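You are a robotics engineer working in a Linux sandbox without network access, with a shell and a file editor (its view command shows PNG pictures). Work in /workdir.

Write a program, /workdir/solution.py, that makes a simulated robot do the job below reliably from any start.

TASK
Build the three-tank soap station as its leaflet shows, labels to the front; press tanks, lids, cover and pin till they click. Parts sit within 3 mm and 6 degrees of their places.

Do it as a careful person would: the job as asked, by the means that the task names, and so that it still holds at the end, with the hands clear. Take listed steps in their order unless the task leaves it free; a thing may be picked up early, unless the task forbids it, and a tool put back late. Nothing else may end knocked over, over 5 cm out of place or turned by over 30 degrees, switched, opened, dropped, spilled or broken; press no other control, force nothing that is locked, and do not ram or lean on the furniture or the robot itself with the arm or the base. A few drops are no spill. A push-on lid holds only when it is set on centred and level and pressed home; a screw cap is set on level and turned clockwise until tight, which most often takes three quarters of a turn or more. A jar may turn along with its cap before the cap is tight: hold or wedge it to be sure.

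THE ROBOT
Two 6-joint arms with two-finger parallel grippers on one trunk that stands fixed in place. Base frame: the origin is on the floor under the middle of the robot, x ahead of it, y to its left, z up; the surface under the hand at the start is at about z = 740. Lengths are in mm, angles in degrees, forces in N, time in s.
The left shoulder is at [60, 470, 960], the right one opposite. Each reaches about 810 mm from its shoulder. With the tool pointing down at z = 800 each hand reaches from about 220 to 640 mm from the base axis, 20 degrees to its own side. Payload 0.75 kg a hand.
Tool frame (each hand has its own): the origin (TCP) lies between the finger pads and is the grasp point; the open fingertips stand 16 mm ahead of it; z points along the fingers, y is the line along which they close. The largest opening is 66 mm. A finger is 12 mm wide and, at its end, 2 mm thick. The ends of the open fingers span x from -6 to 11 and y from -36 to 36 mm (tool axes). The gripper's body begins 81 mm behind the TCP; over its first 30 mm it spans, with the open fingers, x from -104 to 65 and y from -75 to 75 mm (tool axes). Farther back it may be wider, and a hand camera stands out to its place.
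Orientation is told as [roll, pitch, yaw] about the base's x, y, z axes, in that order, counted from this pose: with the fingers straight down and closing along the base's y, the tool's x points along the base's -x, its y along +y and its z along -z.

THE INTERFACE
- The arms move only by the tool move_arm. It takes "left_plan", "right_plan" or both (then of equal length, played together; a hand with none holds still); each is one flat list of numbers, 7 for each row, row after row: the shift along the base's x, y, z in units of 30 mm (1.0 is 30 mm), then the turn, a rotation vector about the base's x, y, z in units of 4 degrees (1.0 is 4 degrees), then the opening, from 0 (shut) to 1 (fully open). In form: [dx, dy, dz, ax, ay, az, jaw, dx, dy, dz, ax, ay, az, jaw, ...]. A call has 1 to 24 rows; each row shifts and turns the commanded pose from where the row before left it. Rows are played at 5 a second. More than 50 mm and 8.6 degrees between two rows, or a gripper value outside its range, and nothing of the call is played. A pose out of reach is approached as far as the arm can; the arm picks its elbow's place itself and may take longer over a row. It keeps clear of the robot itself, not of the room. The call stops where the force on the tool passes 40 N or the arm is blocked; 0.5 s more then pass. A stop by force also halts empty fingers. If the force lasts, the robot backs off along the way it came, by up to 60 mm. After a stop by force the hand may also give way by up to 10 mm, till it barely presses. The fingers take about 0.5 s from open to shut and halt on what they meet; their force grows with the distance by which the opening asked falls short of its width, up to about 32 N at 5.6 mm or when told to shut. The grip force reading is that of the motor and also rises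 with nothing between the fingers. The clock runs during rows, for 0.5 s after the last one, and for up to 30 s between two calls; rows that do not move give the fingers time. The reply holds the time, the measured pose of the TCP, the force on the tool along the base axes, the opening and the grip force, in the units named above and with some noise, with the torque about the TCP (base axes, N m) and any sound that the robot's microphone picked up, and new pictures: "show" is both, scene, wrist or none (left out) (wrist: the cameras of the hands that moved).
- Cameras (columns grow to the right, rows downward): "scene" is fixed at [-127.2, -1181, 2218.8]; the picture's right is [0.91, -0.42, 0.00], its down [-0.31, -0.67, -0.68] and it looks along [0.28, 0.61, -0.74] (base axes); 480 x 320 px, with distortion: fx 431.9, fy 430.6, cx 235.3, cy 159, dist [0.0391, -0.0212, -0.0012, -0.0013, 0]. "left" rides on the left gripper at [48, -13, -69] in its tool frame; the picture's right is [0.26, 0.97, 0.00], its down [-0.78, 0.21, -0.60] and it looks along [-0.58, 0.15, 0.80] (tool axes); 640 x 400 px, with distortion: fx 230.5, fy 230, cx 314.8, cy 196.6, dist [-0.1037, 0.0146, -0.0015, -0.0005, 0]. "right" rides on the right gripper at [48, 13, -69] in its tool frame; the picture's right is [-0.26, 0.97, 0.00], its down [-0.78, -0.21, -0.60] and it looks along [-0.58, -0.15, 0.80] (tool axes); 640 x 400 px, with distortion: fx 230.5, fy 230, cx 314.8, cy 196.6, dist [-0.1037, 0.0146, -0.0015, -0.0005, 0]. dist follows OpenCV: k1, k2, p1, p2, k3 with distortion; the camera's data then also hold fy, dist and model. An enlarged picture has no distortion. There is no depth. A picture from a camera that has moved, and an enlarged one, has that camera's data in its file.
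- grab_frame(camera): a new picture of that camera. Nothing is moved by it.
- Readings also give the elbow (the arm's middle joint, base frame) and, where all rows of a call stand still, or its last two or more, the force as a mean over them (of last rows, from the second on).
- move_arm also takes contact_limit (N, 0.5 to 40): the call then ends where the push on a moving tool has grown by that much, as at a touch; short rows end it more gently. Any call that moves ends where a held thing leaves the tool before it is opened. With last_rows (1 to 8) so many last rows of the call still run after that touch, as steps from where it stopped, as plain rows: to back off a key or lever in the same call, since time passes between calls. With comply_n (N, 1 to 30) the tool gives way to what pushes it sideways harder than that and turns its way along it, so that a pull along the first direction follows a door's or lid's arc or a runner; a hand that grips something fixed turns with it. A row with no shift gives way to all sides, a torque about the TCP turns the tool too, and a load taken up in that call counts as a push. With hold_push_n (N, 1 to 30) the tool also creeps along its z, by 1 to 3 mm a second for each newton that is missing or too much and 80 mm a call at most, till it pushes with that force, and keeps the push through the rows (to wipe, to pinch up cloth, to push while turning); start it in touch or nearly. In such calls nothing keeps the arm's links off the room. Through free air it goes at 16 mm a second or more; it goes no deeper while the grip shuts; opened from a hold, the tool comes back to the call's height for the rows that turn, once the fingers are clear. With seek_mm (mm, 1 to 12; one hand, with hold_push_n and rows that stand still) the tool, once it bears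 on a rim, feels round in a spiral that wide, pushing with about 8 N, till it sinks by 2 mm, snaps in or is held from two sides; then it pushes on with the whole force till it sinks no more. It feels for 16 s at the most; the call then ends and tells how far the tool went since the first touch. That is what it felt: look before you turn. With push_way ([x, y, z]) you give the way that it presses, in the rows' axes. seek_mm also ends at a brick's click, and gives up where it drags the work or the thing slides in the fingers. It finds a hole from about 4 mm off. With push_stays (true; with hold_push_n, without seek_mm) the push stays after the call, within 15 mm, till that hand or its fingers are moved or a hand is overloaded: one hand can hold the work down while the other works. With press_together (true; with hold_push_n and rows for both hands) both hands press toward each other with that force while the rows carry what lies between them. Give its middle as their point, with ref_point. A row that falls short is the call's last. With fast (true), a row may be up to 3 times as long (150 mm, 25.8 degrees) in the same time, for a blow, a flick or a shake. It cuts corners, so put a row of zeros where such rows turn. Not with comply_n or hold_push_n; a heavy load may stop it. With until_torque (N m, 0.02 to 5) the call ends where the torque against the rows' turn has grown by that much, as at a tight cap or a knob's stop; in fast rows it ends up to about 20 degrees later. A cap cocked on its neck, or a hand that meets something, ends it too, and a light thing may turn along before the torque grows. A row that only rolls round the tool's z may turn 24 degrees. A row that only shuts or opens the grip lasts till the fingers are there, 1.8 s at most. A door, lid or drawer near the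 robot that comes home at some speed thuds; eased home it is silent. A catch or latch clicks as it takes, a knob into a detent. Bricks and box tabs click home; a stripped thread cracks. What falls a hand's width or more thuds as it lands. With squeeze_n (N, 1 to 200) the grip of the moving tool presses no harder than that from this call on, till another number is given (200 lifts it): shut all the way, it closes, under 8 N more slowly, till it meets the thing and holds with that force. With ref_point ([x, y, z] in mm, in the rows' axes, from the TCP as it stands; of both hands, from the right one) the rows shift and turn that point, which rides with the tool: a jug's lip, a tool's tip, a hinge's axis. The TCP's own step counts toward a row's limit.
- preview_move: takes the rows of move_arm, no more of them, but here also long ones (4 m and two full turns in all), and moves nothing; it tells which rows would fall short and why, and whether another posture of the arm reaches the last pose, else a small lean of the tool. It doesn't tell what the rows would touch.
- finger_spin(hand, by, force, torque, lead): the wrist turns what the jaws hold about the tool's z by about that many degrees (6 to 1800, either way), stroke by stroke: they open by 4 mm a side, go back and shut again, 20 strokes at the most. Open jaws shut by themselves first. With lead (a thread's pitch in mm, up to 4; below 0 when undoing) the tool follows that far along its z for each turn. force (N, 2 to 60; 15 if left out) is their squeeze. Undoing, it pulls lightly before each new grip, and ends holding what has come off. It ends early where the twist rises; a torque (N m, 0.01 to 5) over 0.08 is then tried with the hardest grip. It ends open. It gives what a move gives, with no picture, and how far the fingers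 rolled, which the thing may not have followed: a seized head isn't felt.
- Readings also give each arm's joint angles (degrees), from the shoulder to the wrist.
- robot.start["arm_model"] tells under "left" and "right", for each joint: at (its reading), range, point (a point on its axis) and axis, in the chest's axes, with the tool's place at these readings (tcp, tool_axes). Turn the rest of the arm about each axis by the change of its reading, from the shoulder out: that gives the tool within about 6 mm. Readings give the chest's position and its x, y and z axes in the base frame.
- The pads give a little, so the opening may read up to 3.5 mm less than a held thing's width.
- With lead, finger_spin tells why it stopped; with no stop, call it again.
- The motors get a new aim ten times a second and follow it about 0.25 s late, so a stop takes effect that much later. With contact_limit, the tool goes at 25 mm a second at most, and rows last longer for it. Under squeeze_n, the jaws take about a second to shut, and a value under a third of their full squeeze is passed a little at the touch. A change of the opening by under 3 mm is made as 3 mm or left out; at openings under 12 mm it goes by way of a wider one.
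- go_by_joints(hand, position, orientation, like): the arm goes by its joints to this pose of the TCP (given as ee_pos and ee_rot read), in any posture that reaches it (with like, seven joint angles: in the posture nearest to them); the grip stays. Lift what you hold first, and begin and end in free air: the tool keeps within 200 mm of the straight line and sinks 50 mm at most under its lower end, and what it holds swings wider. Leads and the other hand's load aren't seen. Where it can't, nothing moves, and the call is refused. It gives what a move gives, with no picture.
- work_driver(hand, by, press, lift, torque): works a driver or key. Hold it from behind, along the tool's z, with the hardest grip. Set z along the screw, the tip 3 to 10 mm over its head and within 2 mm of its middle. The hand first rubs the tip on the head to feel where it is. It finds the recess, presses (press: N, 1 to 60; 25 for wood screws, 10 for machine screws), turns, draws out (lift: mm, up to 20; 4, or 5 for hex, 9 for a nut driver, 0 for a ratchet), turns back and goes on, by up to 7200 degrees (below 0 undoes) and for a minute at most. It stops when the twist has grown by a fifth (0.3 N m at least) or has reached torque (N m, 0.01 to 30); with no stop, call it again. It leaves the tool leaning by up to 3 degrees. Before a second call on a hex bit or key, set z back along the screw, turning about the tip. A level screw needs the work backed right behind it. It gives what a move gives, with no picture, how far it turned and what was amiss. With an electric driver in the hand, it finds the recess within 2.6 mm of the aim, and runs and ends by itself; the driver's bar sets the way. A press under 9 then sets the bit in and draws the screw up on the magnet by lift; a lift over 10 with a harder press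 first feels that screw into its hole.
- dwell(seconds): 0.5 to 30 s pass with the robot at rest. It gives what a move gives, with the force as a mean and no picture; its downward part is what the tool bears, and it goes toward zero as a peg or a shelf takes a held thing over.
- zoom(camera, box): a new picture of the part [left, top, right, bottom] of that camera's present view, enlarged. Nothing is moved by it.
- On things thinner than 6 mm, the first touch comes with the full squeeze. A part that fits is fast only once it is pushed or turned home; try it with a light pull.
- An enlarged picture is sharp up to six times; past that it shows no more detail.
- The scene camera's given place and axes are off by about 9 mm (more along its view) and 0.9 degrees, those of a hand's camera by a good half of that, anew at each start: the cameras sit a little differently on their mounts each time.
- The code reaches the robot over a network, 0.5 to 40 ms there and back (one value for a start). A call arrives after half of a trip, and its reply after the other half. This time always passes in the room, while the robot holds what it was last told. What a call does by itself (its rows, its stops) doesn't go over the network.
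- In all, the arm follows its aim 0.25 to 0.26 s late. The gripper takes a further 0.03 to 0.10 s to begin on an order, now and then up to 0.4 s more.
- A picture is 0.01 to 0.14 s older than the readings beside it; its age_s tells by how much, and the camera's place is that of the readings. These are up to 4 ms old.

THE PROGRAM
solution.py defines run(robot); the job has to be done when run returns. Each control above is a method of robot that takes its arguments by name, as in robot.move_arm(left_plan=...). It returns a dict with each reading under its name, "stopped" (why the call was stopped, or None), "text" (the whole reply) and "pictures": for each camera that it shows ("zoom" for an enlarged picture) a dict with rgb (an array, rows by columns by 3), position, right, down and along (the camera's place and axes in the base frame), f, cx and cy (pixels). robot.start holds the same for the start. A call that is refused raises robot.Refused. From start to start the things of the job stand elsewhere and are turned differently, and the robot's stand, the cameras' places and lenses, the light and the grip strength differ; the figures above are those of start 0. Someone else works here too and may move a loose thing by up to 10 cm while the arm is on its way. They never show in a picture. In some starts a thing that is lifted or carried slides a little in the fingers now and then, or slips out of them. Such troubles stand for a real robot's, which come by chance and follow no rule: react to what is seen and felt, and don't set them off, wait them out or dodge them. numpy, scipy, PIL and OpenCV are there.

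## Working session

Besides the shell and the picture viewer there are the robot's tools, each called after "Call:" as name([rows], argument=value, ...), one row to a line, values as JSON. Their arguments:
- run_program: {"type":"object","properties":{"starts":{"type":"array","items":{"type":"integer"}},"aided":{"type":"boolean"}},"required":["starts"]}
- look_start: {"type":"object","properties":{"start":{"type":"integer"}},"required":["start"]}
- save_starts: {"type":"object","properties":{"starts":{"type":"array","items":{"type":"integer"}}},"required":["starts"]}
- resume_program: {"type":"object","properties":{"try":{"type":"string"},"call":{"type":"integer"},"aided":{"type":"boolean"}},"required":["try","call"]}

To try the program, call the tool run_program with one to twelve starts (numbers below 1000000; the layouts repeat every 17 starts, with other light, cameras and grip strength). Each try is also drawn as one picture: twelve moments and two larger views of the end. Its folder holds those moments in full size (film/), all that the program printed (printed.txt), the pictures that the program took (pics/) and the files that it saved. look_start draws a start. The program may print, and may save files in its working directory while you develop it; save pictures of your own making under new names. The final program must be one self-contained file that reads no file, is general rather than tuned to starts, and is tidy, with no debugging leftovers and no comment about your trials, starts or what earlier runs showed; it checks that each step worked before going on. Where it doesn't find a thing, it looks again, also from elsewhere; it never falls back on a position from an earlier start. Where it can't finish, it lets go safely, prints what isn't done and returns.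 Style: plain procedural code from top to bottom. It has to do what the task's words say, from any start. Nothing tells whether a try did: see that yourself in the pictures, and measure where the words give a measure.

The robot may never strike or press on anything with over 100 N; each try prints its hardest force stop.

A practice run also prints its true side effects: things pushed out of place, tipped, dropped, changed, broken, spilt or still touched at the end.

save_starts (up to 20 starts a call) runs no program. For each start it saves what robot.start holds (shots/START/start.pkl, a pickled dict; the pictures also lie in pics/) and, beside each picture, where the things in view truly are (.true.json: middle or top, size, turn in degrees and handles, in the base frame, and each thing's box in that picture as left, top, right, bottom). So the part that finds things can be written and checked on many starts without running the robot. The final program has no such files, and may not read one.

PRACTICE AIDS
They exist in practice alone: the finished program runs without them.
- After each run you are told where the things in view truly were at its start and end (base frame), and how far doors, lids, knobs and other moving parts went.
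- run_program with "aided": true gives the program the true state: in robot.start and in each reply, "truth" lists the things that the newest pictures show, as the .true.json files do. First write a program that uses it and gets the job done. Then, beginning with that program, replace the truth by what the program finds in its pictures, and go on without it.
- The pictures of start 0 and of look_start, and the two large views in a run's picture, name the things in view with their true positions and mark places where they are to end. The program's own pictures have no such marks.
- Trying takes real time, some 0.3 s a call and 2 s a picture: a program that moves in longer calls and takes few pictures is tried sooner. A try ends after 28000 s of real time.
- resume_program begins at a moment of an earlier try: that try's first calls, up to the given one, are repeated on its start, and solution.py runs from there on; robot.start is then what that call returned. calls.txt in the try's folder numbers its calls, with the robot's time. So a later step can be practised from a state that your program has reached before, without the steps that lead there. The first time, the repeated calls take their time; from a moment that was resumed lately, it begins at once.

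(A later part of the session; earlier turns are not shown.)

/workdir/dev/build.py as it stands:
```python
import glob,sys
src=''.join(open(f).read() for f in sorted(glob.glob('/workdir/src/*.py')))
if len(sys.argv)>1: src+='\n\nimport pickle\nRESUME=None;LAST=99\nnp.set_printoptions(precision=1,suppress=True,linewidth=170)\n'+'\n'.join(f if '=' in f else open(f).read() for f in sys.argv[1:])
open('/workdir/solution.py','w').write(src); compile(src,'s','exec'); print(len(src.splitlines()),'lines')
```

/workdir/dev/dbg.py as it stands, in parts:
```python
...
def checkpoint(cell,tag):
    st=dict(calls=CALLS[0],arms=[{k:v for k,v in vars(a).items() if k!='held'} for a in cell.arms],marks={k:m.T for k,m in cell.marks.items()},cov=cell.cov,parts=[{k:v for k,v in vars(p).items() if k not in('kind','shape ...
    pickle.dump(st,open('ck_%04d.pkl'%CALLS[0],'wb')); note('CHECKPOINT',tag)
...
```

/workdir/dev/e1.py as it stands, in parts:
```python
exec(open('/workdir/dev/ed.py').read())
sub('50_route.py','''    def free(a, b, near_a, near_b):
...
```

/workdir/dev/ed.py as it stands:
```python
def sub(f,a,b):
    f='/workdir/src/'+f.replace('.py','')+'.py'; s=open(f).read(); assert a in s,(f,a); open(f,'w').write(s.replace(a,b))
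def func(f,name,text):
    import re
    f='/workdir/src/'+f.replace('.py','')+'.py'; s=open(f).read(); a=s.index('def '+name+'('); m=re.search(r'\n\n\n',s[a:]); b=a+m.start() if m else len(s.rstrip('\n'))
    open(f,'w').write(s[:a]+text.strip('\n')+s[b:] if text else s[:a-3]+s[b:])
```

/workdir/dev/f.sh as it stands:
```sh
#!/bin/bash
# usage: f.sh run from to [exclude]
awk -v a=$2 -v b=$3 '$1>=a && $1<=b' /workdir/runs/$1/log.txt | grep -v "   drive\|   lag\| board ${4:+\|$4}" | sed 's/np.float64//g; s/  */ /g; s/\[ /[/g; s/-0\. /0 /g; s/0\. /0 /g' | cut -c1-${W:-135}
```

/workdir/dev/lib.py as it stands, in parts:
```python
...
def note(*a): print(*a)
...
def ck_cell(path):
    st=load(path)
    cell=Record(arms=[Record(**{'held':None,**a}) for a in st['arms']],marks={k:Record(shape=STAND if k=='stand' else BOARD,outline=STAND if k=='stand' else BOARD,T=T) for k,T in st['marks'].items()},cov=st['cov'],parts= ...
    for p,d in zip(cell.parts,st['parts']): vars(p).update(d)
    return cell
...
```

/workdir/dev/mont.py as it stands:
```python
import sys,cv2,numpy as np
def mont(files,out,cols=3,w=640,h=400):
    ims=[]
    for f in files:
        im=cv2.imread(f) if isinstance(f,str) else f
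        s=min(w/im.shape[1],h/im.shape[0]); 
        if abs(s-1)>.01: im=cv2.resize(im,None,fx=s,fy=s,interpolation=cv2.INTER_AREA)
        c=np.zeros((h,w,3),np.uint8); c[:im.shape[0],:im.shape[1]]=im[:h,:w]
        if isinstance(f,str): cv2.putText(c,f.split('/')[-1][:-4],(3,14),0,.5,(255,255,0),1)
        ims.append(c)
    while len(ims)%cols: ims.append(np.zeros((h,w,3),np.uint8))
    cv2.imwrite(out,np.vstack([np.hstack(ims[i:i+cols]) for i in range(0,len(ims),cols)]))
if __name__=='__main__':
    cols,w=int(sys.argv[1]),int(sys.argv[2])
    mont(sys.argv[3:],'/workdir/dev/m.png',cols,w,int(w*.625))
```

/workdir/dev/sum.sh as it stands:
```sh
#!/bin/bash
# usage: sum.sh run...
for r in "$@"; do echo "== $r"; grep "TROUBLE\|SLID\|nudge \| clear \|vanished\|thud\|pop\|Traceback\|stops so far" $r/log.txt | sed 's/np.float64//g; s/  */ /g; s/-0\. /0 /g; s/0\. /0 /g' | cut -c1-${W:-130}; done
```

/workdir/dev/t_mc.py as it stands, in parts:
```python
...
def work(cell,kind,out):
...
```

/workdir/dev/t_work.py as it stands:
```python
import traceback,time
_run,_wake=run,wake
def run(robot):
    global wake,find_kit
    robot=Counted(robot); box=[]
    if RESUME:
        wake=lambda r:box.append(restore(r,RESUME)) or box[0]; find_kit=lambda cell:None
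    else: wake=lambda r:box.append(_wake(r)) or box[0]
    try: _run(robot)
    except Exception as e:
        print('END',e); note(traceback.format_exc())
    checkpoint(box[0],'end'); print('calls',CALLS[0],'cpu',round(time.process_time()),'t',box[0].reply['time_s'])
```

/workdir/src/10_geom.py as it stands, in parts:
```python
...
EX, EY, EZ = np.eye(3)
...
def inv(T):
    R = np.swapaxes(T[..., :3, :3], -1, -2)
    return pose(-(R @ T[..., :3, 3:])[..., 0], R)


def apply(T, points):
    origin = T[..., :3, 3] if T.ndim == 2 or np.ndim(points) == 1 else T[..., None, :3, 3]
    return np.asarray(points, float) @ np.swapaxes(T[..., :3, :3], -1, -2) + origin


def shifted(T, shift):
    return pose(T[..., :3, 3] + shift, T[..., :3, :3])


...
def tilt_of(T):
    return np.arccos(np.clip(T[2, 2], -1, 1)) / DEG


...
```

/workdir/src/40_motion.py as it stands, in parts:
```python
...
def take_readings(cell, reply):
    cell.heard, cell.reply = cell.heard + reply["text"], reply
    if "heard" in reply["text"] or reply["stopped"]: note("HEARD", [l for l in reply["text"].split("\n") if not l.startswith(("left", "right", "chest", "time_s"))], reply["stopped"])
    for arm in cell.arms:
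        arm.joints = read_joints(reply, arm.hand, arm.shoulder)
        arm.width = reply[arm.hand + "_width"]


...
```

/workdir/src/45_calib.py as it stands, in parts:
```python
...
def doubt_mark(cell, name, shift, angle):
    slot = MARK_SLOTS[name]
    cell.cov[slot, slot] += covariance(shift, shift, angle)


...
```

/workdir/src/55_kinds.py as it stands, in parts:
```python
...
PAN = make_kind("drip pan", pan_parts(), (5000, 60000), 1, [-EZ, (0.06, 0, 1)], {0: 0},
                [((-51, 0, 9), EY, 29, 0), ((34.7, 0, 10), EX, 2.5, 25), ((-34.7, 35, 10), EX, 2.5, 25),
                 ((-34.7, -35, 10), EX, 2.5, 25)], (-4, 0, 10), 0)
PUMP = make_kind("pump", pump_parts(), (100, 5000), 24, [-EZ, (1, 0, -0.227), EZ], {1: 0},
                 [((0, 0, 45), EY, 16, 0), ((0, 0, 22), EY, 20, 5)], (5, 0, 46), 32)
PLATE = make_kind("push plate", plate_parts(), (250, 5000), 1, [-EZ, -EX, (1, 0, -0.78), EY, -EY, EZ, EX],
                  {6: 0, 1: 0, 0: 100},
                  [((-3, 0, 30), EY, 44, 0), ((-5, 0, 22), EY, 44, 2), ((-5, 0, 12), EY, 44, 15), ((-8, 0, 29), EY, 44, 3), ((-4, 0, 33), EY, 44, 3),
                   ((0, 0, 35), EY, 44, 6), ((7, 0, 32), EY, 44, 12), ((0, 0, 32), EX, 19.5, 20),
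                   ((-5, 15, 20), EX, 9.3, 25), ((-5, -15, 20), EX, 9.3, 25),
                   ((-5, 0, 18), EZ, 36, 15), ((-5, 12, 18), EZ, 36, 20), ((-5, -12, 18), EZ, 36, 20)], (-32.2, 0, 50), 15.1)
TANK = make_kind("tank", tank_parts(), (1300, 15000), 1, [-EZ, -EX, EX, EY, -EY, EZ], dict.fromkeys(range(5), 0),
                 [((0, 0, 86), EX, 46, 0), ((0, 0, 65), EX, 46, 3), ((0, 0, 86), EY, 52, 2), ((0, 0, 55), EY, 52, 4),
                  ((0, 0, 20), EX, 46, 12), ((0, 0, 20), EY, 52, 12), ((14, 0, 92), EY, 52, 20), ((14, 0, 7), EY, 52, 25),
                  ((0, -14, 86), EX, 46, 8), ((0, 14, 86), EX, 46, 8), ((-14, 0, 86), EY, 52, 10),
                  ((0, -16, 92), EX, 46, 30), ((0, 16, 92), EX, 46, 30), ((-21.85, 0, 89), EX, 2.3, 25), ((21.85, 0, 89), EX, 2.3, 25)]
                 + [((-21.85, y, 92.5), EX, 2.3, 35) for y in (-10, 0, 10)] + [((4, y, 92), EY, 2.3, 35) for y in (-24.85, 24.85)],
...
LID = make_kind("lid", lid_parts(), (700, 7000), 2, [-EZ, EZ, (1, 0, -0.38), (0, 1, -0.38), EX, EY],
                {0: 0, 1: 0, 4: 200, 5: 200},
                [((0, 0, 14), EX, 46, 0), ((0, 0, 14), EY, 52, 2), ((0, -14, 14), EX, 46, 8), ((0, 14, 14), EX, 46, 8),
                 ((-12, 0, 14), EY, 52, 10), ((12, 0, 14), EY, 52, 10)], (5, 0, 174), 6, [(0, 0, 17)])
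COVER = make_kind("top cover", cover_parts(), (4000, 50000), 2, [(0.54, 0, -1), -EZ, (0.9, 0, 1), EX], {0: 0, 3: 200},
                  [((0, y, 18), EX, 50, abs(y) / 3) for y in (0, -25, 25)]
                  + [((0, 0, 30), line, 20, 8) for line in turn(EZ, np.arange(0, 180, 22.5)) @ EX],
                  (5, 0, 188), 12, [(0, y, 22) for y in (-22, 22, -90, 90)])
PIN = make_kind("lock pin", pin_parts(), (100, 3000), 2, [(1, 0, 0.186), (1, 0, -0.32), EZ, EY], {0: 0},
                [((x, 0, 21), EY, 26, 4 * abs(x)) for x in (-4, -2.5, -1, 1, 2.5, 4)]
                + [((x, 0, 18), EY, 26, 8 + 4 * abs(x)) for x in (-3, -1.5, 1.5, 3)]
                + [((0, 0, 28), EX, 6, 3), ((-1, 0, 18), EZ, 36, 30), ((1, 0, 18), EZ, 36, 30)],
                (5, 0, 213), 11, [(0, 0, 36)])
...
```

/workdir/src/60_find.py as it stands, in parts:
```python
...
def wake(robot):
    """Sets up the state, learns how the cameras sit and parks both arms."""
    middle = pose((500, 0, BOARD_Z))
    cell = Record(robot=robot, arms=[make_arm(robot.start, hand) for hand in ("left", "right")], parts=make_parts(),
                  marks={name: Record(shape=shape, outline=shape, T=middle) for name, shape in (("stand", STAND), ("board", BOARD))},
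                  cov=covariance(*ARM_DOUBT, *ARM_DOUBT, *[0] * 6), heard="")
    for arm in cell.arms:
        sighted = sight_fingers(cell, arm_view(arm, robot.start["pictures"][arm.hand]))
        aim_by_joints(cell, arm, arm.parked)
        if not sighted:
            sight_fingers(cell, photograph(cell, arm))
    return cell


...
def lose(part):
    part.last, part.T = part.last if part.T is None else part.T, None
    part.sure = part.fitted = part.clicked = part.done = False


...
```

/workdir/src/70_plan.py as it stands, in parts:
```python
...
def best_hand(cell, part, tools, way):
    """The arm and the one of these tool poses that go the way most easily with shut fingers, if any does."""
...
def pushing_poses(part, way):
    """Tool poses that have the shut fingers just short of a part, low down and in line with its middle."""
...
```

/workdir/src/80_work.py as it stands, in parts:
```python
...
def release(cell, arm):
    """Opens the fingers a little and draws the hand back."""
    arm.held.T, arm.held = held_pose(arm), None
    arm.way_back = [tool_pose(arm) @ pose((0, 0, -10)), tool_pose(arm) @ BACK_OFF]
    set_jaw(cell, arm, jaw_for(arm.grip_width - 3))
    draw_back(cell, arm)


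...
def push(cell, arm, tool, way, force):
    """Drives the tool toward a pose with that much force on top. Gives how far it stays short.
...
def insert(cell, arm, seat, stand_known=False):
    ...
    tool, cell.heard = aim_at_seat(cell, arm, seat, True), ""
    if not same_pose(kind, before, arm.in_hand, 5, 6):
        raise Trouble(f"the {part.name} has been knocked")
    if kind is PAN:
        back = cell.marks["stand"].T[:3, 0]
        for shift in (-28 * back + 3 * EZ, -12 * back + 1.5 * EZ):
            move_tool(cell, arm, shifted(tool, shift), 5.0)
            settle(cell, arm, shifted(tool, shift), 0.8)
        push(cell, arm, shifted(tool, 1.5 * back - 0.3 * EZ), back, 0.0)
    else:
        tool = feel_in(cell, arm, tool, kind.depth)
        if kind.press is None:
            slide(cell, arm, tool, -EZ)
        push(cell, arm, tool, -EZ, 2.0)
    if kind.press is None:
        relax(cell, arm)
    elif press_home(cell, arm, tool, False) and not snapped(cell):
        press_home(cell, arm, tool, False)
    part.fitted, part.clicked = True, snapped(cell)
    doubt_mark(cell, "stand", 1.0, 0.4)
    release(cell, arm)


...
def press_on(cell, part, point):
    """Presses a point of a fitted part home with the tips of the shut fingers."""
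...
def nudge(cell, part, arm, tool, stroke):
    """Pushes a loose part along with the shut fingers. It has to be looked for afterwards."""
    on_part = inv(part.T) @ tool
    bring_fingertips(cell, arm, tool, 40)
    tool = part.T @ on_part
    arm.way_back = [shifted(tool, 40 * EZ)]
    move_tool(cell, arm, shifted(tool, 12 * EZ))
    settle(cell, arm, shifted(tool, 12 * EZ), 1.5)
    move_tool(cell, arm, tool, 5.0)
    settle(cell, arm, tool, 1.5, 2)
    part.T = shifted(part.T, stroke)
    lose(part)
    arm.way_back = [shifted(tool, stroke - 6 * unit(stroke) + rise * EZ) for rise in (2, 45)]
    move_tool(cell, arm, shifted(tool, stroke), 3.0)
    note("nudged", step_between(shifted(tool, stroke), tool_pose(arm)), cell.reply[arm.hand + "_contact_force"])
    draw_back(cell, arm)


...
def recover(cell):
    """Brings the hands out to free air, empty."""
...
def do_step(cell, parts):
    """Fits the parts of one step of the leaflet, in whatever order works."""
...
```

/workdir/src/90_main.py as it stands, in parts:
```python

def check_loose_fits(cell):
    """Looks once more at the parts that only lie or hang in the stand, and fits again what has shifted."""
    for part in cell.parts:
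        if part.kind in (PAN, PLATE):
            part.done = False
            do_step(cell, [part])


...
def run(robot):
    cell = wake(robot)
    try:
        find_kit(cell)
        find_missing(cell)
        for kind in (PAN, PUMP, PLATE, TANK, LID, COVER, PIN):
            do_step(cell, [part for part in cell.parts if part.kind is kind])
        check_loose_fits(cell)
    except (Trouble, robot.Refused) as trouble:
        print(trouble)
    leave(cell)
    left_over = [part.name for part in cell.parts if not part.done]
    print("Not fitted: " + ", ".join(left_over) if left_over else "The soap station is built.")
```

```bash
cd /workdir && export OMP_NUM_THREADS=1 OPENBLAS_NUM_THREADS=1 && python3 - <<'E'
exec(open('/workdir/dev/ed.py').read())
sub('80_work','''        push(cell, arm, shifted(tool, 1.5 * back - 0.3 * EZ), back, 0.0)
''','''        for past in (0.5, 3.5):
            push(cell, arm, shifted(tool, past * back - 0.3 * EZ), back, 0.5)
''')
sub('80_work','''    doubt_mark(cell, "stand", 1.0, 0.4)
    release(cell, arm)''','''    doubt_mark(cell, "stand", 2.0 if kind is PAN else 1.0, 0.4)
    release(cell, arm)''')
sub('80_work','''    """Pushes a loose part along with the shut fingers. It has to be looked for afterwards."""''','''    """Pushes a part along with the shut fingers."""''')
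sub('80_work','''    part.T = shifted(part.T, stroke)
    lose(part)
    arm.way_back''','''    if not part.fitted:
        part.T = shifted(part.T, stroke)
        lose(part)
    arm.way_back''')
sub('40_motion','''    cell.heard, cell.reply = cell.heard + reply["text"], reply
''','''    cell.heard, cell.reply = cell.heard + reply["text"], reply
    cell.clicks += reply["text"].count("snap") - reply["text"].count("pop")
''')
sub('60_find','heard="")','heard="", clicks=0)')
func('90_main','check_loose_fits','''def restore_clicks(cell, parts):
    """Presses these parts once more as long as something that had clicked is heard to have come loose."""
    for part in parts:
        if cell.clicks < sum(other.clicked for other in cell.parts):
            note("restore", part.name, cell.clicks)
            press_on(cell, part, part.kind.press[0])


def shut_pan(cell, pan):
    """Pushes the pan against its stop."""
    back = cell.marks["stand"].T[:3, 0]
    way = np.array([40 * EZ, 0 * EZ, 12.5 * back])
    if choice := best_hand(cell, pan, shifted(pushing_poses(pan, back), -5 * back), way):
        nudge(cell, pan, *choice, way[-1])
        doubt_mark(cell, "stand", 2.0, 0.6)


def touch_up(cell, work, *arguments):
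    """Does a piece of work that the job can go on without."""
    try:
        work(cell, *arguments)
    except (Trouble, cell.robot.Refused) as trouble:
        print(trouble)
        note("TROUBLE", trouble)
        recover(cell)


def parts_of(cell, *kinds):
    return [part for part in cell.parts if any(part.kind is kind for kind in kinds)]


def build_station(cell):
    """Goes through the leaflet. The parts that only lie or hang in the stand are checked again at the end."""
    for kind in (PAN, PUMP, PLATE, TANK, LID, COVER, PIN):
        do_step(cell, parts_of(cell, kind))
        if kind is LID or kind is PIN:
            touch_up(cell, restore_clicks, parts_of(cell, LID) if kind is LID else parts_of(cell, COVER, PIN))
    touch_up(cell, shut_pan, *parts_of(cell, PAN))
    for part in parts_of(cell, PAN, PLATE):
        part.done = False
        do_step(cell, [part])
''')
sub('90_main','''        for kind in (PAN, PUMP, PLATE, TANK, LID, COVER, PIN):
            do_step(cell, [part for part in cell.parts if part.kind is kind])
        check_loose_fits(cell)
''','''        build_station(cell)
''')
E
sed -i "s/parts=make_parts(),heard='')/parts=make_parts(),heard='',clicks=st.get('clicks',sum(p['clicked'] for p in st['parts'])))/" dev/dbg.py dev/lib.py
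sed -i "s/st=dict(calls=CALLS\[0\],/st=dict(calls=CALLS[0],clicks=cell.clicks,/" dev/dbg.py
cat > /tmp/a.py <<'E'
exec(open('/workdir/dev/lib.py').read())
for r in sorted(glob.glob('runs/02[89]_*')):
    cks=sorted(glob.glob(r+'/ck_*'))
    if len(cks)<4: continue
    cell=ck_cell(cks[-3]); pan=cell.parts[0]
    if not cell.parts[-1].done: continue
    back = cell.marks["stand"].T[:3, 0]
    way = np.array([40 * EZ, 0 * EZ, 12.5 * back]); t=time.time()
    ch=best_hand(cell, pan, shifted(pushing_poses(pan, back), -5 * back), way)
    print(r,cell.marks['stand'].T[:2,3],ch and (ch[0].hand,round(tilt_of(ch[1])),apply(inv(cell.marks['stand'].T)@ch[1],(3,0,16)),ch[1][:3,2]),round(time.time()-t,1))
E
python3 /tmp/a.py; python3 dev/build.py dev/dbg.py dev/t_work.py
```

```text
runs/028_start26 [541.99 -45.37] ('right', 152, array([-75.97,  -4.92,  15.17]), array([ 0.44, -0.18, -0.88])) 1.9
runs/029_start27 [ 492.42 -150.24] ('right', 152, array([-75.99,  -4.91,  15.17]), array([ 0.44, -0.18, -0.88])) 2.0
runs/029_start28 [445.26 -97.88] ('right', 152, array([-78.31,   2.64,  14.68]), array([ 0.44, -0.18, -0.88])) 2.2
runs/029_start29 [ 487.11 -151.05] ('right', 152, array([-78.31,   2.64,  14.68]), array([ 0.44, -0.18, -0.88])) 1.9
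runs/029_start30 [437.03   6.94] ('left', 152, array([-76.03,  -5.01,  15.18]), array([ 0.44, -0.18, -0.88])) 2.0
runs/029_start32 [ 544.18 -105.56] ('right', 152, array([-75.88,  -4.92,  15.17]), array([ 0.44, -0.18, -0.88])) 1.9
2530 lines
```

Call:
run_program(starts=[31,33,34,35,36,37], aided=true)

```text
start 31: the program ran to its end; ended at 1644 s after 1082 calls; force stops 1, the hardest at 40 N; side effects: none; picture: runs/033_start31/film.png
truly, at the start (base frame, mm): drip pan middle [559.0, 240.0, 758.0], turned -90.0 degrees; pump unit middle [384.0, 281.0, 776.0], turned -169.0 degrees; green push plate middle [445.0, 99.0, 770.0], turned 112.0 degrees; pump unit middle [345.0, 230.0, 778.0], turned -90.0 degrees; orange push plate middle [433.0, 310.0, 772.0], turned -90.0 degrees; pump unit middle [408.0, 172.0, 776.0], turned -47.0 degrees; blue push plate middle [433.0, 230.0, 772.0], turned -90.0 degrees; soap tank middle [598.0, -463.0, 773.0], turned 71.0 degrees; soap lid middle [475.0, -330.0, 758.0], turned -90.0 degrees; lotion tank middle [590.0, -240.0, 799.0], turned -90.0 degrees; lotion lid middle [484.0, -415.0, 758.0], turned -33.0 degrees; gel tank middle [590.0, -330.0, 799.0], turned -90.0 degrees; gel lid middle [403.0, -116.0, 758.0], turned 80.0 degrees; top cover middle [365.0, -330.0, 772.0], turned -90.0 degrees; lock pin middle [357.0, 61.0, 756.0], turned 68.0 degrees; tank stand middle [495.0, -50.0, 850.0], turned -90.0 degrees
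truly, at the end (base frame, mm): drip pan middle [480.0, -49.0, 768.0], turned -90.0 degrees; green push plate middle [464.0, 10.0, 818.0], turned -90.0 degrees; orange push plate middle [464.0, -51.0, 818.0], turned -90.0 degrees; blue push plate middle [464.0, -111.0, 818.0], turned -90.0 degrees; soap tank middle [501.0, 10.0, 881.0], turned -90.0 degrees; soap lid middle [501.0, 10.0, 933.0], turned -90.0 degrees; lotion tank middle [501.0, -50.0, 881.0], turned -90.0 degrees; lotion lid middle [501.0, -50.0, 933.0], turned -90.0 degrees; gel tank middle [501.0, -110.0, 881.0], turned -90.0 degrees; gel lid middle [501.0, -110.0, 933.0], turned 90.0 degrees; top cover middle [501.0, -50.0, 956.0], turned 90.0 degrees; lock pin middle [502.0, -50.0, 982.0], turned 90.0 degrees
the right arm stopped: stopped in row 2 (right hand): the force on the tool passed its limit at 40 N (the readings are from after the stop); the commanded pose is now the measured one
The soap station is built.
calls 1082 cpu 189 t 1644.2

start 33: the program ran to its end; ended at 1564 s after 1039 calls; force stops 0; side effects: none; picture: runs/033_start33/film.png
truly, at the start (base frame, mm): drip pan middle [559.0, 240.0, 758.0], turned -90.0 degrees; pump unit middle [382.0, 295.0, 776.0], turned 163.0 degrees; green push plate middle [437.0, 108.0, 771.0], turned 89.0 degrees; pump unit middle [345.0, 230.0, 778.0], turned -90.0 degrees; orange push plate middle [433.0, 310.0, 772.0], turned -90.0 degrees; pump unit middle [382.0, 362.0, 776.0], turned 16.0 degrees; blue push plate middle [678.0, 178.0, 750.0], turned -80.0 degrees; soap tank middle [590.0, -420.0, 799.0], turned -90.0 degrees; soap lid middle [475.0, -330.0, 758.0], turned -90.0 degrees; lotion tank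 middle [590.0, -240.0, 799.0], turned -90.0 degrees; lotion lid middle [485.0, -425.0, 758.0], turned -70.0 degrees; gel tank middle [590.0, -330.0, 799.0], turned -90.0 degrees; gel lid middle [516.0, -232.0, 758.0], turned 8.0 degrees; top cover middle [365.0, -330.0, 772.0], turned -90.0 degrees; lock pin middle [292.0, -241.0, 746.0], turned 178.0 degrees; tank stand middle [495.0, -50.0, 850.0], turned -90.0 degrees
truly, at the end (base frame, mm): drip pan middle [480.0, -50.0, 768.0], turned -90.0 degrees; green push plate middle [463.0, 10.0, 818.0], turned -90.0 degrees; orange push plate middle [463.0, -51.0, 818.0], turned -90.0 degrees; blue push plate middle [463.0, -110.0, 818.0], turned -90.0 degrees; soap tank middle [500.0, 10.0, 881.0], turned -90.0 degrees; soap lid middle [500.0, 10.0, 933.0], turned -90.0 degrees; lotion tank middle [500.0, -50.0, 881.0], turned -90.0 degrees; lotion lid middle [500.0, -50.0, 933.0], turned 90.0 degrees; gel tank middle [500.0, -110.0, 881.0], turned -90.0 degrees; gel lid middle [500.0, -110.0, 933.0], turned -90.0 degrees; top cover middle [500.0, -50.0, 956.0], turned 90.0 degrees; lock pin middle [500.0, -50.0, 981.0], turned 90.0 degrees
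The soap station is built.
calls 1039 cpu 177 t 1564.3

start 34: the program ran to its end; ended at 1522 s after 1030 calls; force stops 0; side effects: none; picture: runs/033_start34/film.png
truly, at the start (base frame, mm): drip pan middle [532.0, 197.0, 758.0], turned -83.0 degrees; pump unit middle [295.0, 305.0, 778.0], turned -90.0 degrees; green push plate middle [383.0, 103.0, 771.0], turned 71.0 degrees; pump unit middle [343.0, 286.0, 776.0], turned -89.0 degrees; orange push plate middle [383.0, 310.0, 772.0], turned -90.0 degrees; pump unit middle [329.0, 155.0, 776.0], turned -94.0 degrees; blue push plate middle [418.0, 220.0, 768.0], turned 157.0 degrees; soap tank middle [530.0, -469.0, 774.0], turned 152.0 degrees; soap lid middle [425.0, -330.0, 758.0], turned -90.0 degrees; lotion tank middle [540.0, -240.0, 799.0], turned -90.0 degrees; lotion lid middle [408.0, -415.0, 758.0], turned 35.0 degrees; gel tank middle [540.0, -330.0, 799.0], turned -90.0 degrees; gel lid middle [340.0, -178.0, 758.0], turned 74.0 degrees; top cover middle [315.0, -330.0, 772.0], turned -90.0 degrees; lock pin middle [399.0, -226.0, 756.0], turned 42.0 degrees; tank stand middle [445.0, -50.0, 850.0], turned -90.0 degrees
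truly, at the end (base frame, mm): drip pan middle [431.0, -50.0, 768.0], turned -90.0 degrees; green push plate middle [414.0, 11.0, 818.0], turned -90.0 degrees; orange push plate middle [414.0, -50.0, 818.0], turned -90.0 degrees; blue push plate middle [414.0, -110.0, 818.0], turned -90.0 degrees; soap tank middle [451.0, 11.0, 881.0], turned -90.0 degrees; soap lid middle [451.0, 11.0, 933.0], turned -90.0 degrees; lotion tank middle [451.0, -49.0, 881.0], turned -90.0 degrees; lotion lid middle [451.0, -49.0, 933.0], turned -90.0 degrees; gel tank middle [451.0, -109.0, 881.0], turned -90.0 degrees; gel lid middle [451.0, -109.0, 933.0], turned 90.0 degrees; top cover middle [451.0, -49.0, 956.0], turned 90.0 degrees; lock pin middle [452.0, -49.0, 982.0], turned 89.0 degrees
the right arm stopped: stopped in row 4 (right hand): the held thing left the tool; the commanded pose is now the measured one
The soap station is built.
calls 1030 cpu 182 t 1522.3

start 35: the program ran to its end; ended at 1585 s after 1030 calls; force stops 1, the hardest at 40 N; side effects: none; picture: runs/033_start35/film.png
truly, at the start (base frame, mm): drip pan middle [559.0, 240.0, 758.0], turned -90.0 degrees; pump unit middle [401.0, 326.0, 776.0], turned -14.0 degrees; green push plate middle [416.0, 68.0, 768.0], turned -16.0 degrees; pump unit middle [345.0, 230.0, 778.0], turned -90.0 degrees; orange push plate middle [469.0, 291.0, 768.0], turned 148.0 degrees; pump unit middle [380.0, 143.0, 776.0], turned 62.0 degrees; blue push plate middle [461.0, 203.0, 768.0], turned 77.0 degrees; soap tank middle [590.0, -420.0, 799.0], turned -90.0 degrees; soap lid middle [475.0, -330.0, 758.0], turned -90.0 degrees; lotion tank middle [590.0, -240.0, 799.0], turned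 -90.0 degrees; lotion lid middle [475.0, -420.0, 758.0], turned -90.0 degrees; gel tank middle [590.0, -330.0, 799.0], turned -90.0 degrees; gel lid middle [519.0, -224.0, 758.0], turned 39.0 degrees; top cover middle [365.0, -330.0, 772.0], turned -90.0 degrees; lock pin middle [296.0, -366.0, 748.0], turned 30.0 degrees; tank stand middle [495.0, -50.0, 850.0], turned -90.0 degrees
truly, at the end (base frame, mm): drip pan middle [480.0, -49.0, 768.0], turned -90.0 degrees; green push plate middle [464.0, 9.0, 818.0], turned -90.0 degrees; orange push plate middle [464.0, -51.0, 818.0], turned -90.0 degrees; blue push plate middle [464.0, -111.0, 818.0], turned -90.0 degrees; soap tank middle [501.0, 10.0, 881.0], turned -90.0 degrees; soap lid middle [501.0, 10.0, 933.0], turned -90.0 degrees; lotion tank middle [501.0, -50.0, 881.0], turned -90.0 degrees; lotion lid middle [501.0, -50.0, 933.0], turned -90.0 degrees; gel tank middle [501.0, -110.0, 881.0], turned -90.0 degrees; gel lid middle [501.0, -110.0, 933.0], turned -90.0 degrees; top cover middle [501.0, -50.0, 956.0], turned 90.0 degrees; lock pin middle [501.0, -50.0, 981.0], turned 90.0 degrees
the blue push plate does not lie as it did
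the right arm stopped: stopped in row 2 (right hand): the force on the tool passed its limit at 40 N (the readings are from after the stop); the commanded pose is now the measured one
something has been moved
The soap station is built.
calls 1030 cpu 171 t 1585.1

start 36: the program ran to its end; ended at 1822 s after 1131 calls; force stops 1, the hardest at 41 N; side effects: none; picture: runs/033_start36/film.png
truly, at the start (base frame, mm): drip pan middle [559.0, 240.0, 758.0], turned -90.0 degrees; pump unit middle [345.0, 305.0, 778.0], turned -90.0 degrees; green push plate middle [433.0, 150.0, 772.0], turned -90.0 degrees; pump unit middle [395.0, 235.0, 776.0], turned 69.0 degrees; orange push plate middle [433.0, 310.0, 772.0], turned -90.0 degrees; pump unit middle [477.0, 225.0, 776.0], turned 94.0 degrees; blue push plate middle [348.0, 366.0, 768.0], turned -176.0 degrees; soap tank middle [605.0, -440.0, 773.0], turned -178.0 degrees; soap lid middle [475.0, -330.0, 758.0], turned -90.0 degrees; lotion tank middle [590.0, -240.0, 799.0], turned -90.0 degrees; lotion lid middle [527.0, -432.0, 758.0], turned -161.0 degrees; gel tank middle [590.0, -330.0, 799.0], turned -90.0 degrees; gel lid middle [324.0, -114.0, 758.0], turned 53.0 degrees; top cover middle [365.0, -330.0, 772.0], turned -90.0 degrees; lock pin middle [295.0, -302.0, 748.0], turned 33.0 degrees; tank stand middle [495.0, -50.0, 850.0], turned -90.0 degrees
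truly, at the end (base frame, mm): drip pan middle [479.0, -49.0, 768.0], turned -90.0 degrees; pump unit middle [500.0, -50.0, 822.0], turned 46.0 degrees; green push plate middle [463.0, 10.0, 818.0], turned -90.0 degrees; pump unit middle [499.0, 10.0, 822.0], turned -165.0 degrees; orange push plate middle [463.0, -50.0, 818.0], turned -90.0 degrees; blue push plate middle [463.0, -111.0, 818.0], turned -90.0 degrees; soap tank middle [500.0, 10.0, 881.0], turned -90.0 degrees; soap lid middle [500.0, 10.0, 933.0], turned -90.0 degrees; lotion tank middle [500.0, -50.0, 881.0], turned -90.0 degrees; lotion lid middle [500.0, -50.0, 933.0], turned 90.0 degrees; gel tank middle [500.0, -110.0, 881.0], turned -90.0 degrees; gel lid middle [500.0, -110.0, 933.0], turned -90.0 degrees; top cover middle [500.0, -50.0, 956.0], turned 90.0 degrees; lock pin middle [500.0, -50.0, 981.0], turned 94.0 degrees
the blue push plate is not found
the right arm stopped: stopped in row 2 (right hand): the force on the tool passed its limit at 41 N (the readings are from after the stop); the commanded pose is now the measured one
The soap station is built.
calls 1131 cpu 199 t 1822.0

start 37: the program ran to its end; ended at 2499 s after 1452 calls; force stops 2, the hardest at 40 N; side effects: none; picture: runs/033_start37/film.png
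truly, at the start (base frame, mm): drip pan middle [609.0, 290.0, 758.0], turned -90.0 degrees; pump unit middle [436.0, 357.0, 776.0], turned 126.0 degrees; green push plate middle [542.0, 159.0, 768.0], turned -79.0 degrees; pump unit middle [449.0, 295.0, 776.0], turned 178.0 degrees; orange push plate middle [483.0, 360.0, 772.0], turned -90.0 degrees; pump unit middle [457.0, 220.0, 763.0], turned -124.0 degrees; blue push plate middle [370.0, 403.0, 768.0], turned -148.0 degrees; soap tank middle [640.0, -370.0, 799.0], turned -90.0 degrees; soap lid middle [534.0, -271.0, 758.0], turned -40.0 degrees; lotion tank middle [628.0, -168.0, 773.0], turned 76.0 degrees; lotion lid middle [519.0, -386.0, 758.0], turned 151.0 degrees; gel tank middle [640.0, -280.0, 799.0], turned -90.0 degrees; gel lid middle [490.0, -165.0, 758.0], turned 34.0 degrees; top cover middle [415.0, -280.0, 772.0], turned -90.0 degrees; lock pin middle [440.0, 115.0, 756.0], turned 52.0 degrees; tank stand middle [545.0, 0.0, 850.0], turned -90.0 degrees
truly, at the end (base frame, mm): drip pan middle [529.0, 1.0, 768.0], turned -90.0 degrees; green push plate middle [513.0, 61.0, 818.0], turned -90.0 degrees; orange push plate middle [513.0, 1.0, 818.0], turned -90.0 degrees; blue push plate middle [513.0, -59.0, 818.0], turned -90.0 degrees; soap tank middle [550.0, 60.0, 881.0], turned -90.0 degrees; soap lid middle [550.0, 60.0, 933.0], turned -90.0 degrees; lotion tank middle [550.0, 0.0, 881.0], turned -90.0 degrees; lotion lid middle [550.0, 0.0, 933.0], turned 90.0 degrees; gel tank middle [550.0, -60.0, 881.0], turned -90.0 degrees; gel lid middle [550.0, -60.0, 933.0], turned 90.0 degrees; top cover middle [550.0, 0.0, 956.0], turned -90.0 degrees; lock pin middle [550.0, 0.0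, 981.0], turned 89.0 degrees
no grip takes the lotion tank to its seat
the soap tank has slid too far to be fitted
the stand is not seen
the right arm stopped: stopped in row 4 (right hand): the force on the tool passed its limit at 40 N (the readings are from after the stop); the commanded pose is now the measured one
the stand is not seen
the left arm stopped: stopped in row 2 (left hand): the force on the tool passed its limit at 40 N (the readings are from after the stop); the commanded pose is now the measured one
The soap station is built.
calls 1452 cpu 492 t 2499.3
```

```bash
cd /workdir && dev/sum.sh runs/033_start{31,33,34,35,36,37}; grep -h "restore\|nudged" runs/033_*/log.txt | sed 's/np.float64//g; s/  */ /g; s/-0\. /0 /g; s/0\. /0 /g' | cut -c1-120
```

```text
== runs/033_start31
335 load green push plate 0.4 115 [0 -0.2 -1.1 -0.1 -0.5 -0.4] 0.51 [-3.7 0.8 -2.4 -1.9 -7.7 0.1] SLID
746 HEARD ['heard: pop'] None
956 load top cover 0.6 567 [-5.7 -0.6 3.6 0.5 -0.1 0.4] 0.56 [-7.9 -0.8 4.6 1. -1.8 1. ] SLID
992 HEARD ['stops so far: 1, the hardest at 40 N', 'stopped in row 2 (right hand): the force on the tool passed its limit at 40 N 
1043 HEARD ['heard: snap', 'stops so far: 1, the hardest at 40 N'] None
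== runs/033_start33
359 load green push plate 0.7 84 [-0.5 0 -0.2 0 0.1 0 ] 0.54 [ 0 0.1 0 0 1.1 0 ] SLID
== runs/033_start34
472 TROUBLE the right arm stopped: stopped in row 4 (right hand): the held thing left the tool; the commanded pose is now the meas
843 HEARD ['heard: pop'] None
== runs/033_start35
329 load green push plate 0.63 84 [ 1.3 -0.2 0.5 0.1 0 -0.1] 0.56 [ 1.1 -0.3 0.2 0.3 -0.6 -0.1] SLID
337 load green push plate 0.46 168 [0 0 0.1 0 0 0 ] 0.44 [-0.1 -0.1 0.1 0.1 -0.2 0 ] SLID
439 TROUBLE the blue push plate does not lie as it did
712 HEARD ['heard: pop'] None
729 HEARD ['stops so far: 1, the hardest at 40 N', 'stopped in row 2 (right hand): the force on the tool passed its limit at 40 N 
775 HEARD ['heard: snap', 'stops so far: 1, the hardest at 40 N'] None
777 HEARD ['heard: pop', 'stops so far: 1, the hardest at 40 N'] None
790 HEARD ['heard: snap', 'stops so far: 1, the hardest at 40 N'] None
817 vanished gel lid
817 TROUBLE something has been moved
865 HEARD ['heard: snap', 'stops so far: 1, the hardest at 40 N'] None
928 HEARD ['heard: snap', 'stops so far: 1, the hardest at 40 N'] None
991 HEARD ['heard: snap', 'stops so far: 1, the hardest at 40 N'] None
== runs/033_start36
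511 TROUBLE the blue push plate is not found
918 HEARD ['stops so far: 1, the hardest at 41 N', 'stopped in row 2 (right hand): the force on the tool passed its limit at 41 N 
964 HEARD ['heard: snap', 'stops so far: 1, the hardest at 41 N'] None
1026 HEARD ['heard: snap', 'stops so far: 1, the hardest at 41 N'] None
1090 HEARD ['heard: snap', 'stops so far: 1, the hardest at 41 N'] None
== runs/033_start37
345 load green push plate 0.37 84 [ 1.5 0 1.1 0 0.2 -0.1] 0.36 [ 4.8 -0.4 2.4 1.4 6.9 -0.7] SLID
485 TROUBLE no grip takes the lotion tank to its seat
531 TROUBLE the stand is not seen
672 HEARD ['stops so far: 1, the hardest at 40 N', 'stopped in row 4 (right hand): the force on the tool passed its limit at 40 N 
689 TROUBLE the stand is not seen
733 HEARD ['heard: snap', 'stops so far: 1, the hardest at 40 N'] None
762 nudge lotion tank right [ 42.4 -24.5 0 ] 36.27
812 nudge lotion tank right [ 42.4 -24.5 0 ] 36.27
935 load lotion tank 0.61 557 [-5. 0.4 1.4 0.2 -0.1 -0.2] 0.61 [-5.7 0.4 1.6 0.3 -0.3 -0.2] SLID
976 HEARD ['heard: snap', 'stops so far: 1, the hardest at 40 N'] None
1027 HEARD ['heard: snap', 'stops so far: 1, the hardest at 40 N'] None
1028 HEARD ['heard: pop', 'stops so far: 1, the hardest at 40 N'] None
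1033 HEARD ['heard: snap', 'stops so far: 1, the hardest at 40 N'] None
1125 HEARD ['heard: pop', 'stops so far: 1, the hardest at 40 N'] None
1128 HEARD ['heard: snap, snap', 'stops so far: 1, the hardest at 40 N'] None
1149 HEARD ['stops so far: 2, the hardest at 40 N', 'stopped in row 2 (left hand): the force on the tool passed its limit at 40 N 
1231 HEARD ['heard: snap', 'stops so far: 2, the hardest at 40 N'] None
1232 HEARD ['heard: pop', 'stops so far: 2, the hardest at 40 N'] None
1237 HEARD ['heard: snap', 'stops so far: 2, the hardest at 40 N'] None
1313 HEARD ['heard: snap', 'stops so far: 2, the hardest at 40 N'] None
1411 HEARD ['heard: snap', 'stops so far: 2, the hardest at 40 N'] None
1061 nudged [-3.5 -1.5 -1.5 0.1 0.4 -0.1] [-5.2 7.1 1.3]
1018 nudged [-2.6 1. 1.3 0.5 0.2 0.2] [-6.1 -8.1 0.8]
1008 nudged [-3.5 1.6 -0.6 -0.1 -0.1 0.1] [-6.7 -7. 2. ]
1008 nudged [-2.8 1.8 -2.3 -0.1 0.5 0.1] [-5.5 -5.4 1.8]
1109 nudged [-2.4 0.8 -0.9 0.1 0.2 0.3] [-4.7 -7.1 2. ]
772 nudged [-2.9 4.7 3.2 0.2 0.1 0.6] [-10.1 -2.1 4.3]
825 nudged [0 -1.3 0.3 -0.1 0.1 0.2] [-10 -3.2 2. ]
1431 nudged [-2.1 1.2 -1.6 0.5 0.3 -0.1] [-5.7 7.1 1.1]
```

View /workdir/runs/033_start37/film.png

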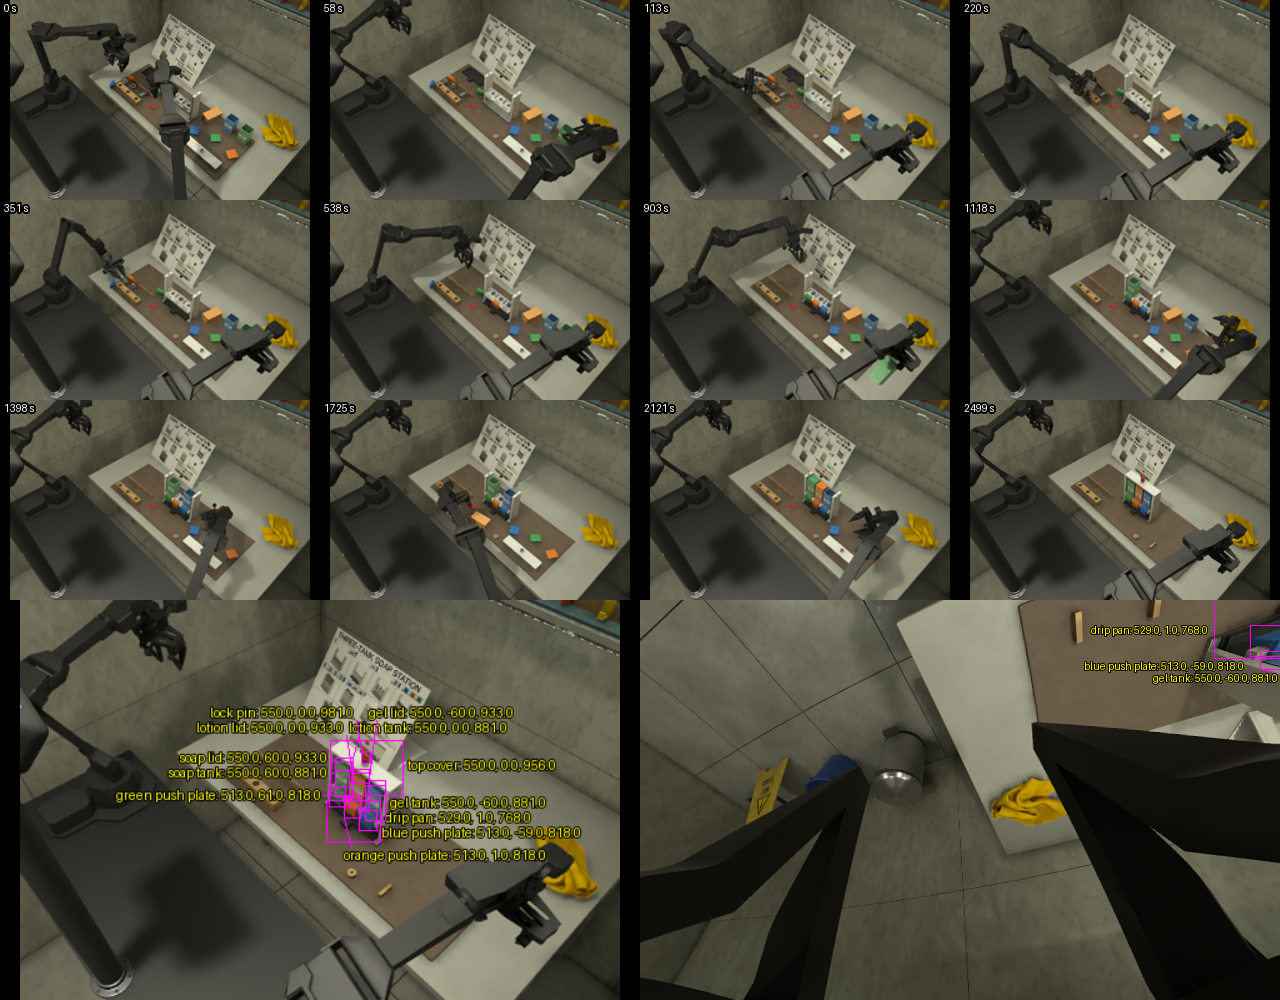

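```bash
cd /workdir && W=140 dev/f.sh 033_start37 486 540 | head -50; echo ....; W=140 dev/f.sh 033_start37 640 700 | head -50
```

```text
491 inspect soap tank 2 0.38 326 416 399 0
494 inspect soap tank 3 0.4 462 552 502 0
494 plan soap tank [('right', (46.0), 120, 0)]
499 stand right 0.4 372 [2.2 0.8 1.6 0.1 0 -0.1] [1. 0.9 1.1 0.1 0.2 0.2]
500 take soap tank 0.67 372 [0.9 2.6 1.6 -0.2 0.2 1.3]
500 truth soap tank [-0.4 2.1 1.6] tilt 0.3 0 yaw 0.9 off [-6.9 -1.8 0 ]
505 at grip [-0.5 -0.2 -0.2 -0.2 0.3 0.1]
506 width 45.2 46.0
507 push 1.0 [-0.9 0 -4.2 0 0.5 0 ] [8.8 -0.5 -3.6] 45.2
509 load soap tank 0.73 189 [1.3 -1.1 -1.4 0.7 0 -0.6] 0.74 [0.6 -1.8 -0.8 1.1 -0.8 -0.9] 
509 truth soap tank [-0.4 1.4 1.5] tilt 1.1 2 yaw 0.6 off [-6.9 -1.8 0 ]
514 stand right 0.66 85 [-1.3 2.4 1. 0.1 0 0.2] [0.6 0.6 0.7 0.1 0.1 0.1]
514 load soap tank 0.67 352 [1.5 -0.9 -1.5 0.6 -0.1 -0.4] 0.7 [0.7 -1.5 -0.7 0.7 -0.8 -0.9] 
514 truth soap tank [0.8 0.8 0 ] tilt 0.2 1 yaw 0.1 off [-7.1 -1. 0 ]
521 find stand 0.35 0.35 1724 [0.4 -1.3 0 0 -0.2 0 ]
524 find stand 0.36 0.36 1537 [-0.4 -1.9 0.2 -0.1 0.1 0.3]
528 find stand 0.45 0.45 54 [-5.9 -15.7 -1.4 0.2 0.1 -2.7]
531 find stand 0.39 0.38 45 [8.4 -58.7 0.3 0 0 -13.1]
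531 TROUBLE the stand is not seen
535 stand right 0.34 15 [-0.3 0 -0.2 0 0 0.1] [0.5 0.6 0.6 0.1 0.1 0.1]
535 load soap tank 0.75 163 [0.4 0 0.6 0.3 -1.6 0.1] 0.76 [-1. -0.6 1.7 0.6 -3. -0.1] 
535 truth soap tank [-0.4 -0.3 -0.5] tilt 88.5 87 yaw 1.3 off [-7.1 -0.7 0 ]
538 push 1.0 [0.7 -0.2 -1.5 -0.3 0 -0.4] [-5.2 -4.5 3.3] 44.9
538 put [-1.3 0 0.5 0.3 0 0.4]
....
641 inspect gel tank 2 0.39 337 427 347 0
641 plan gel tank [('right', (2.3), 150, 0)]
646 stand right 0.47 43 [-0.6 0.7 0.8 0.1 0 0 ] [0.8 0.8 0.7 0.1 0.1 0.1]
647 take gel tank 0.61 736 [-1.2 1.5 -0.6 -0.1 0.2 0.3]
647 truth gel tank [-0.9 1. -0.6] tilt 0.3 0 yaw 0.2 off [-6.6 -1.6 0 ]
655 at grip [0.4 -0.1 0.2 0 -0.1 -0.1]
656 width 1.6 2.3
657 push 1.0 [-1.3 -0.4 -1.7 -0.1 0.2 0 ] [4.9 0.8 -2.7] 1.6
659 load gel tank 0.58 591 [0 0.5 -1.2 -0.3 -0.1 0 ] 0.58 [-0.7 0.7 -2.9 -0.4 0 0 ] 
659 truth gel tank [-0.3 0.7 -1.6] tilt 0.5 0 yaw 0.5 off [-6.6 -1.6 0 ]
664 stand right 0.39 258 [-0.2 1.2 -0.5 0 0 0.5] [0.7 0.8 0.6 0.1 0.1 0.1]
664 load gel tank 0.53 1093 [1.5 0.7 0.9 -0.4 0 0.1] 0.53 [1.6 0.7 1. -0.4 0 0.1] 
664 truth gel tank [0.4 0.4 0.1] tilt 0.2 0 yaw -0.1 off [-6.4 -1. 0 ]
667 stand right 0.42 549 [0.3 0.3 0.4 0 0 -0.2] [0.5 0.5 0.5 0.1 0.1 0.1]
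667 load gel tank 0.42 716 [0.9 0.5 1.1 -0.2 -0.5 0.1] 0.42 [1. 0.4 1.1 -0.3 -0.5 -0.1] 
667 truth gel tank [-0.1 0.4 0.2] tilt 0.7 0 yaw 0.3 off [-6.4 -0.9 0 ]
671 above [1.1 1.1 2.1 0.2 -0.3 -0.1]
672 HEARD ['stops so far: 1, the hardest at 40 N', 'stopped in row 4 (right hand): the force on the tool passed its limit at 40 N (the readi
679 find stand 0.35 0.35 1849 [0.6 -1.2 -0.3 -0.1 -0.2 -0.7]
682 find stand 0.35 0.35 1492 [-1. -1.3 0.1 -0.2 0.1 -0.2]
686 find stand 0.33 0.33 780 [0.3 -1.6 0.2 0.1 0.1 0 ]
689 find stand 0.36 0.36 1015 [0.4 -0.8 -0.6 0.1 0 0.3]
689 TROUBLE the stand is not seen
692 stand right 0.44 224 [-0.4 0.5 -0.2 0 0 0.1] [0.5 0.5 0.6 0.1 0.1 0.1]
692 load gel tank 0.51 517 [-3.2 0.3 1.3 -0.1 -0.9 -0.1] 0.56 [-6.2 0.7 -5.1 -0.3 -0.4 0.2] 
692 truth gel tank [-0.9 0.1 -7. ] tilt 0.6 0 yaw -0.5 off [-6.6 -0.7 0 ]
695 push 1.0 [0.9 1. 2.4 0.4 -0.3 -0.1] [0.6 0.8 1.3] 1.6
695 put [-1.5 -1.7 -4.1 -0.4 0.3 0.1]
699 CHECKPOINT gel tank
```

```bash
cd /workdir && W=130 dev/f.sh 033_start36 405 560 " stand \|push [0-9]" | head -50; grep -n "blue push plate" runs/033_start36/log.txt | head -8 | cut -c1-150
```

```text
413 seat orange push plate 0.5 396 117 [2.2 0 -0.8 -0.6 -3.8 -0.9] [-0.9 0.3 0.7]
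413 truth orange push plate [-0.2 -0.6 -0.2] tilt 3.9 4 yaw -0.7 off [-7.6 2.3 0 ]
413 CHECKPOINT blue push plate
419 fingers right 0.6 184 [0 0.1 -0.1 0 0 0 ]
430 fingers right 0.64 186 [0.1 0.1 -0.1 0 0 0 ]
443 fingers left 0.55 170 [-0.1 0.1 -0.3 0.1 -0.1 0 ]
454 fingers left 0.62 170 [-0.1 -0.2 -0.1 0.1 0.1 -0.1]
462 blue push plate [693.5 113.2 756. ] 496 0.21 4 241 55
462 blue push plate [337.8 398.4 756. ] 4352 0.21 1 203 55
462 blue push plate [660.3 122.6 756. ] 432 0.11 -25 407 78
468 fingers right 0.59 186 [0 0.1 -0.1 0 0 0 ]
479 fingers right 0.64 187 [0.1 0.1 -0.1 0 0 0.1]
492 fingers left 0.55 170 [-0.1 0.1 -0.2 0 -0.1 0.1]
503 fingers left 0.62 170 [-0.1 -0.2 -0.1 0.1 0 -0.1]
511 blue push plate [693.3 113.5 756. ] 512 0.18 -3 292 100
511 blue push plate [337.7 398.1 756. ] 4304 0.19 2 312 172
511 blue push plate [660.6 122.9 756. ] 416 0.11 -25 409 79
511 TROUBLE the blue push plate is not found
511 CHECKPOINT blue push plate
517 fingers right 0.59 186 [0 0.1 -0.1 0 0 0 ]
528 fingers right 0.63 187 [0.1 0.1 -0.1 0 0 0.1]
541 fingers left 0.57 168 [-0.1 0.1 -0.2 0 -0.1 0 ]
552 fingers left 0.63 169 [-0.1 -0.2 -0.1 0.1 0 -0.1]
560 blue push plate [693.2 114.5 756. ] 448 0.17 -4 346 99
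560 blue push plate [337.7 398.5 756. ] 4320 0.2 6 291 170
560 blue push plate [660.6 122.9 756. ] 416 0.12 -23 480 107
93:51 blue push plate [ 315.5 -116.1  756. ] 3376 0.29 26 276 90
96:51 blue push plate [ 588.9 -327.2  756. ] 4384 0.31 33 292 172
99:51 blue push plate [693.3 112.5 756. ] 496 0.18 -1 307 96
100:51 blue push plate [336.2 400.4 756. ] 3424 0.22 3 187 103
102:51 blue push plate [659.9 123.6 756. ] 384 0.15 -9 389 75
208:101 blue push plate [693.7 112.7 756. ] 480 0.16 -8 342 99
209:101 blue push plate [337.2 393.3 756. ] 2480 0.22 4 218 6
210:101 blue push plate [660.6 122.8 756. ] 416 0.15 -12 400 72
```

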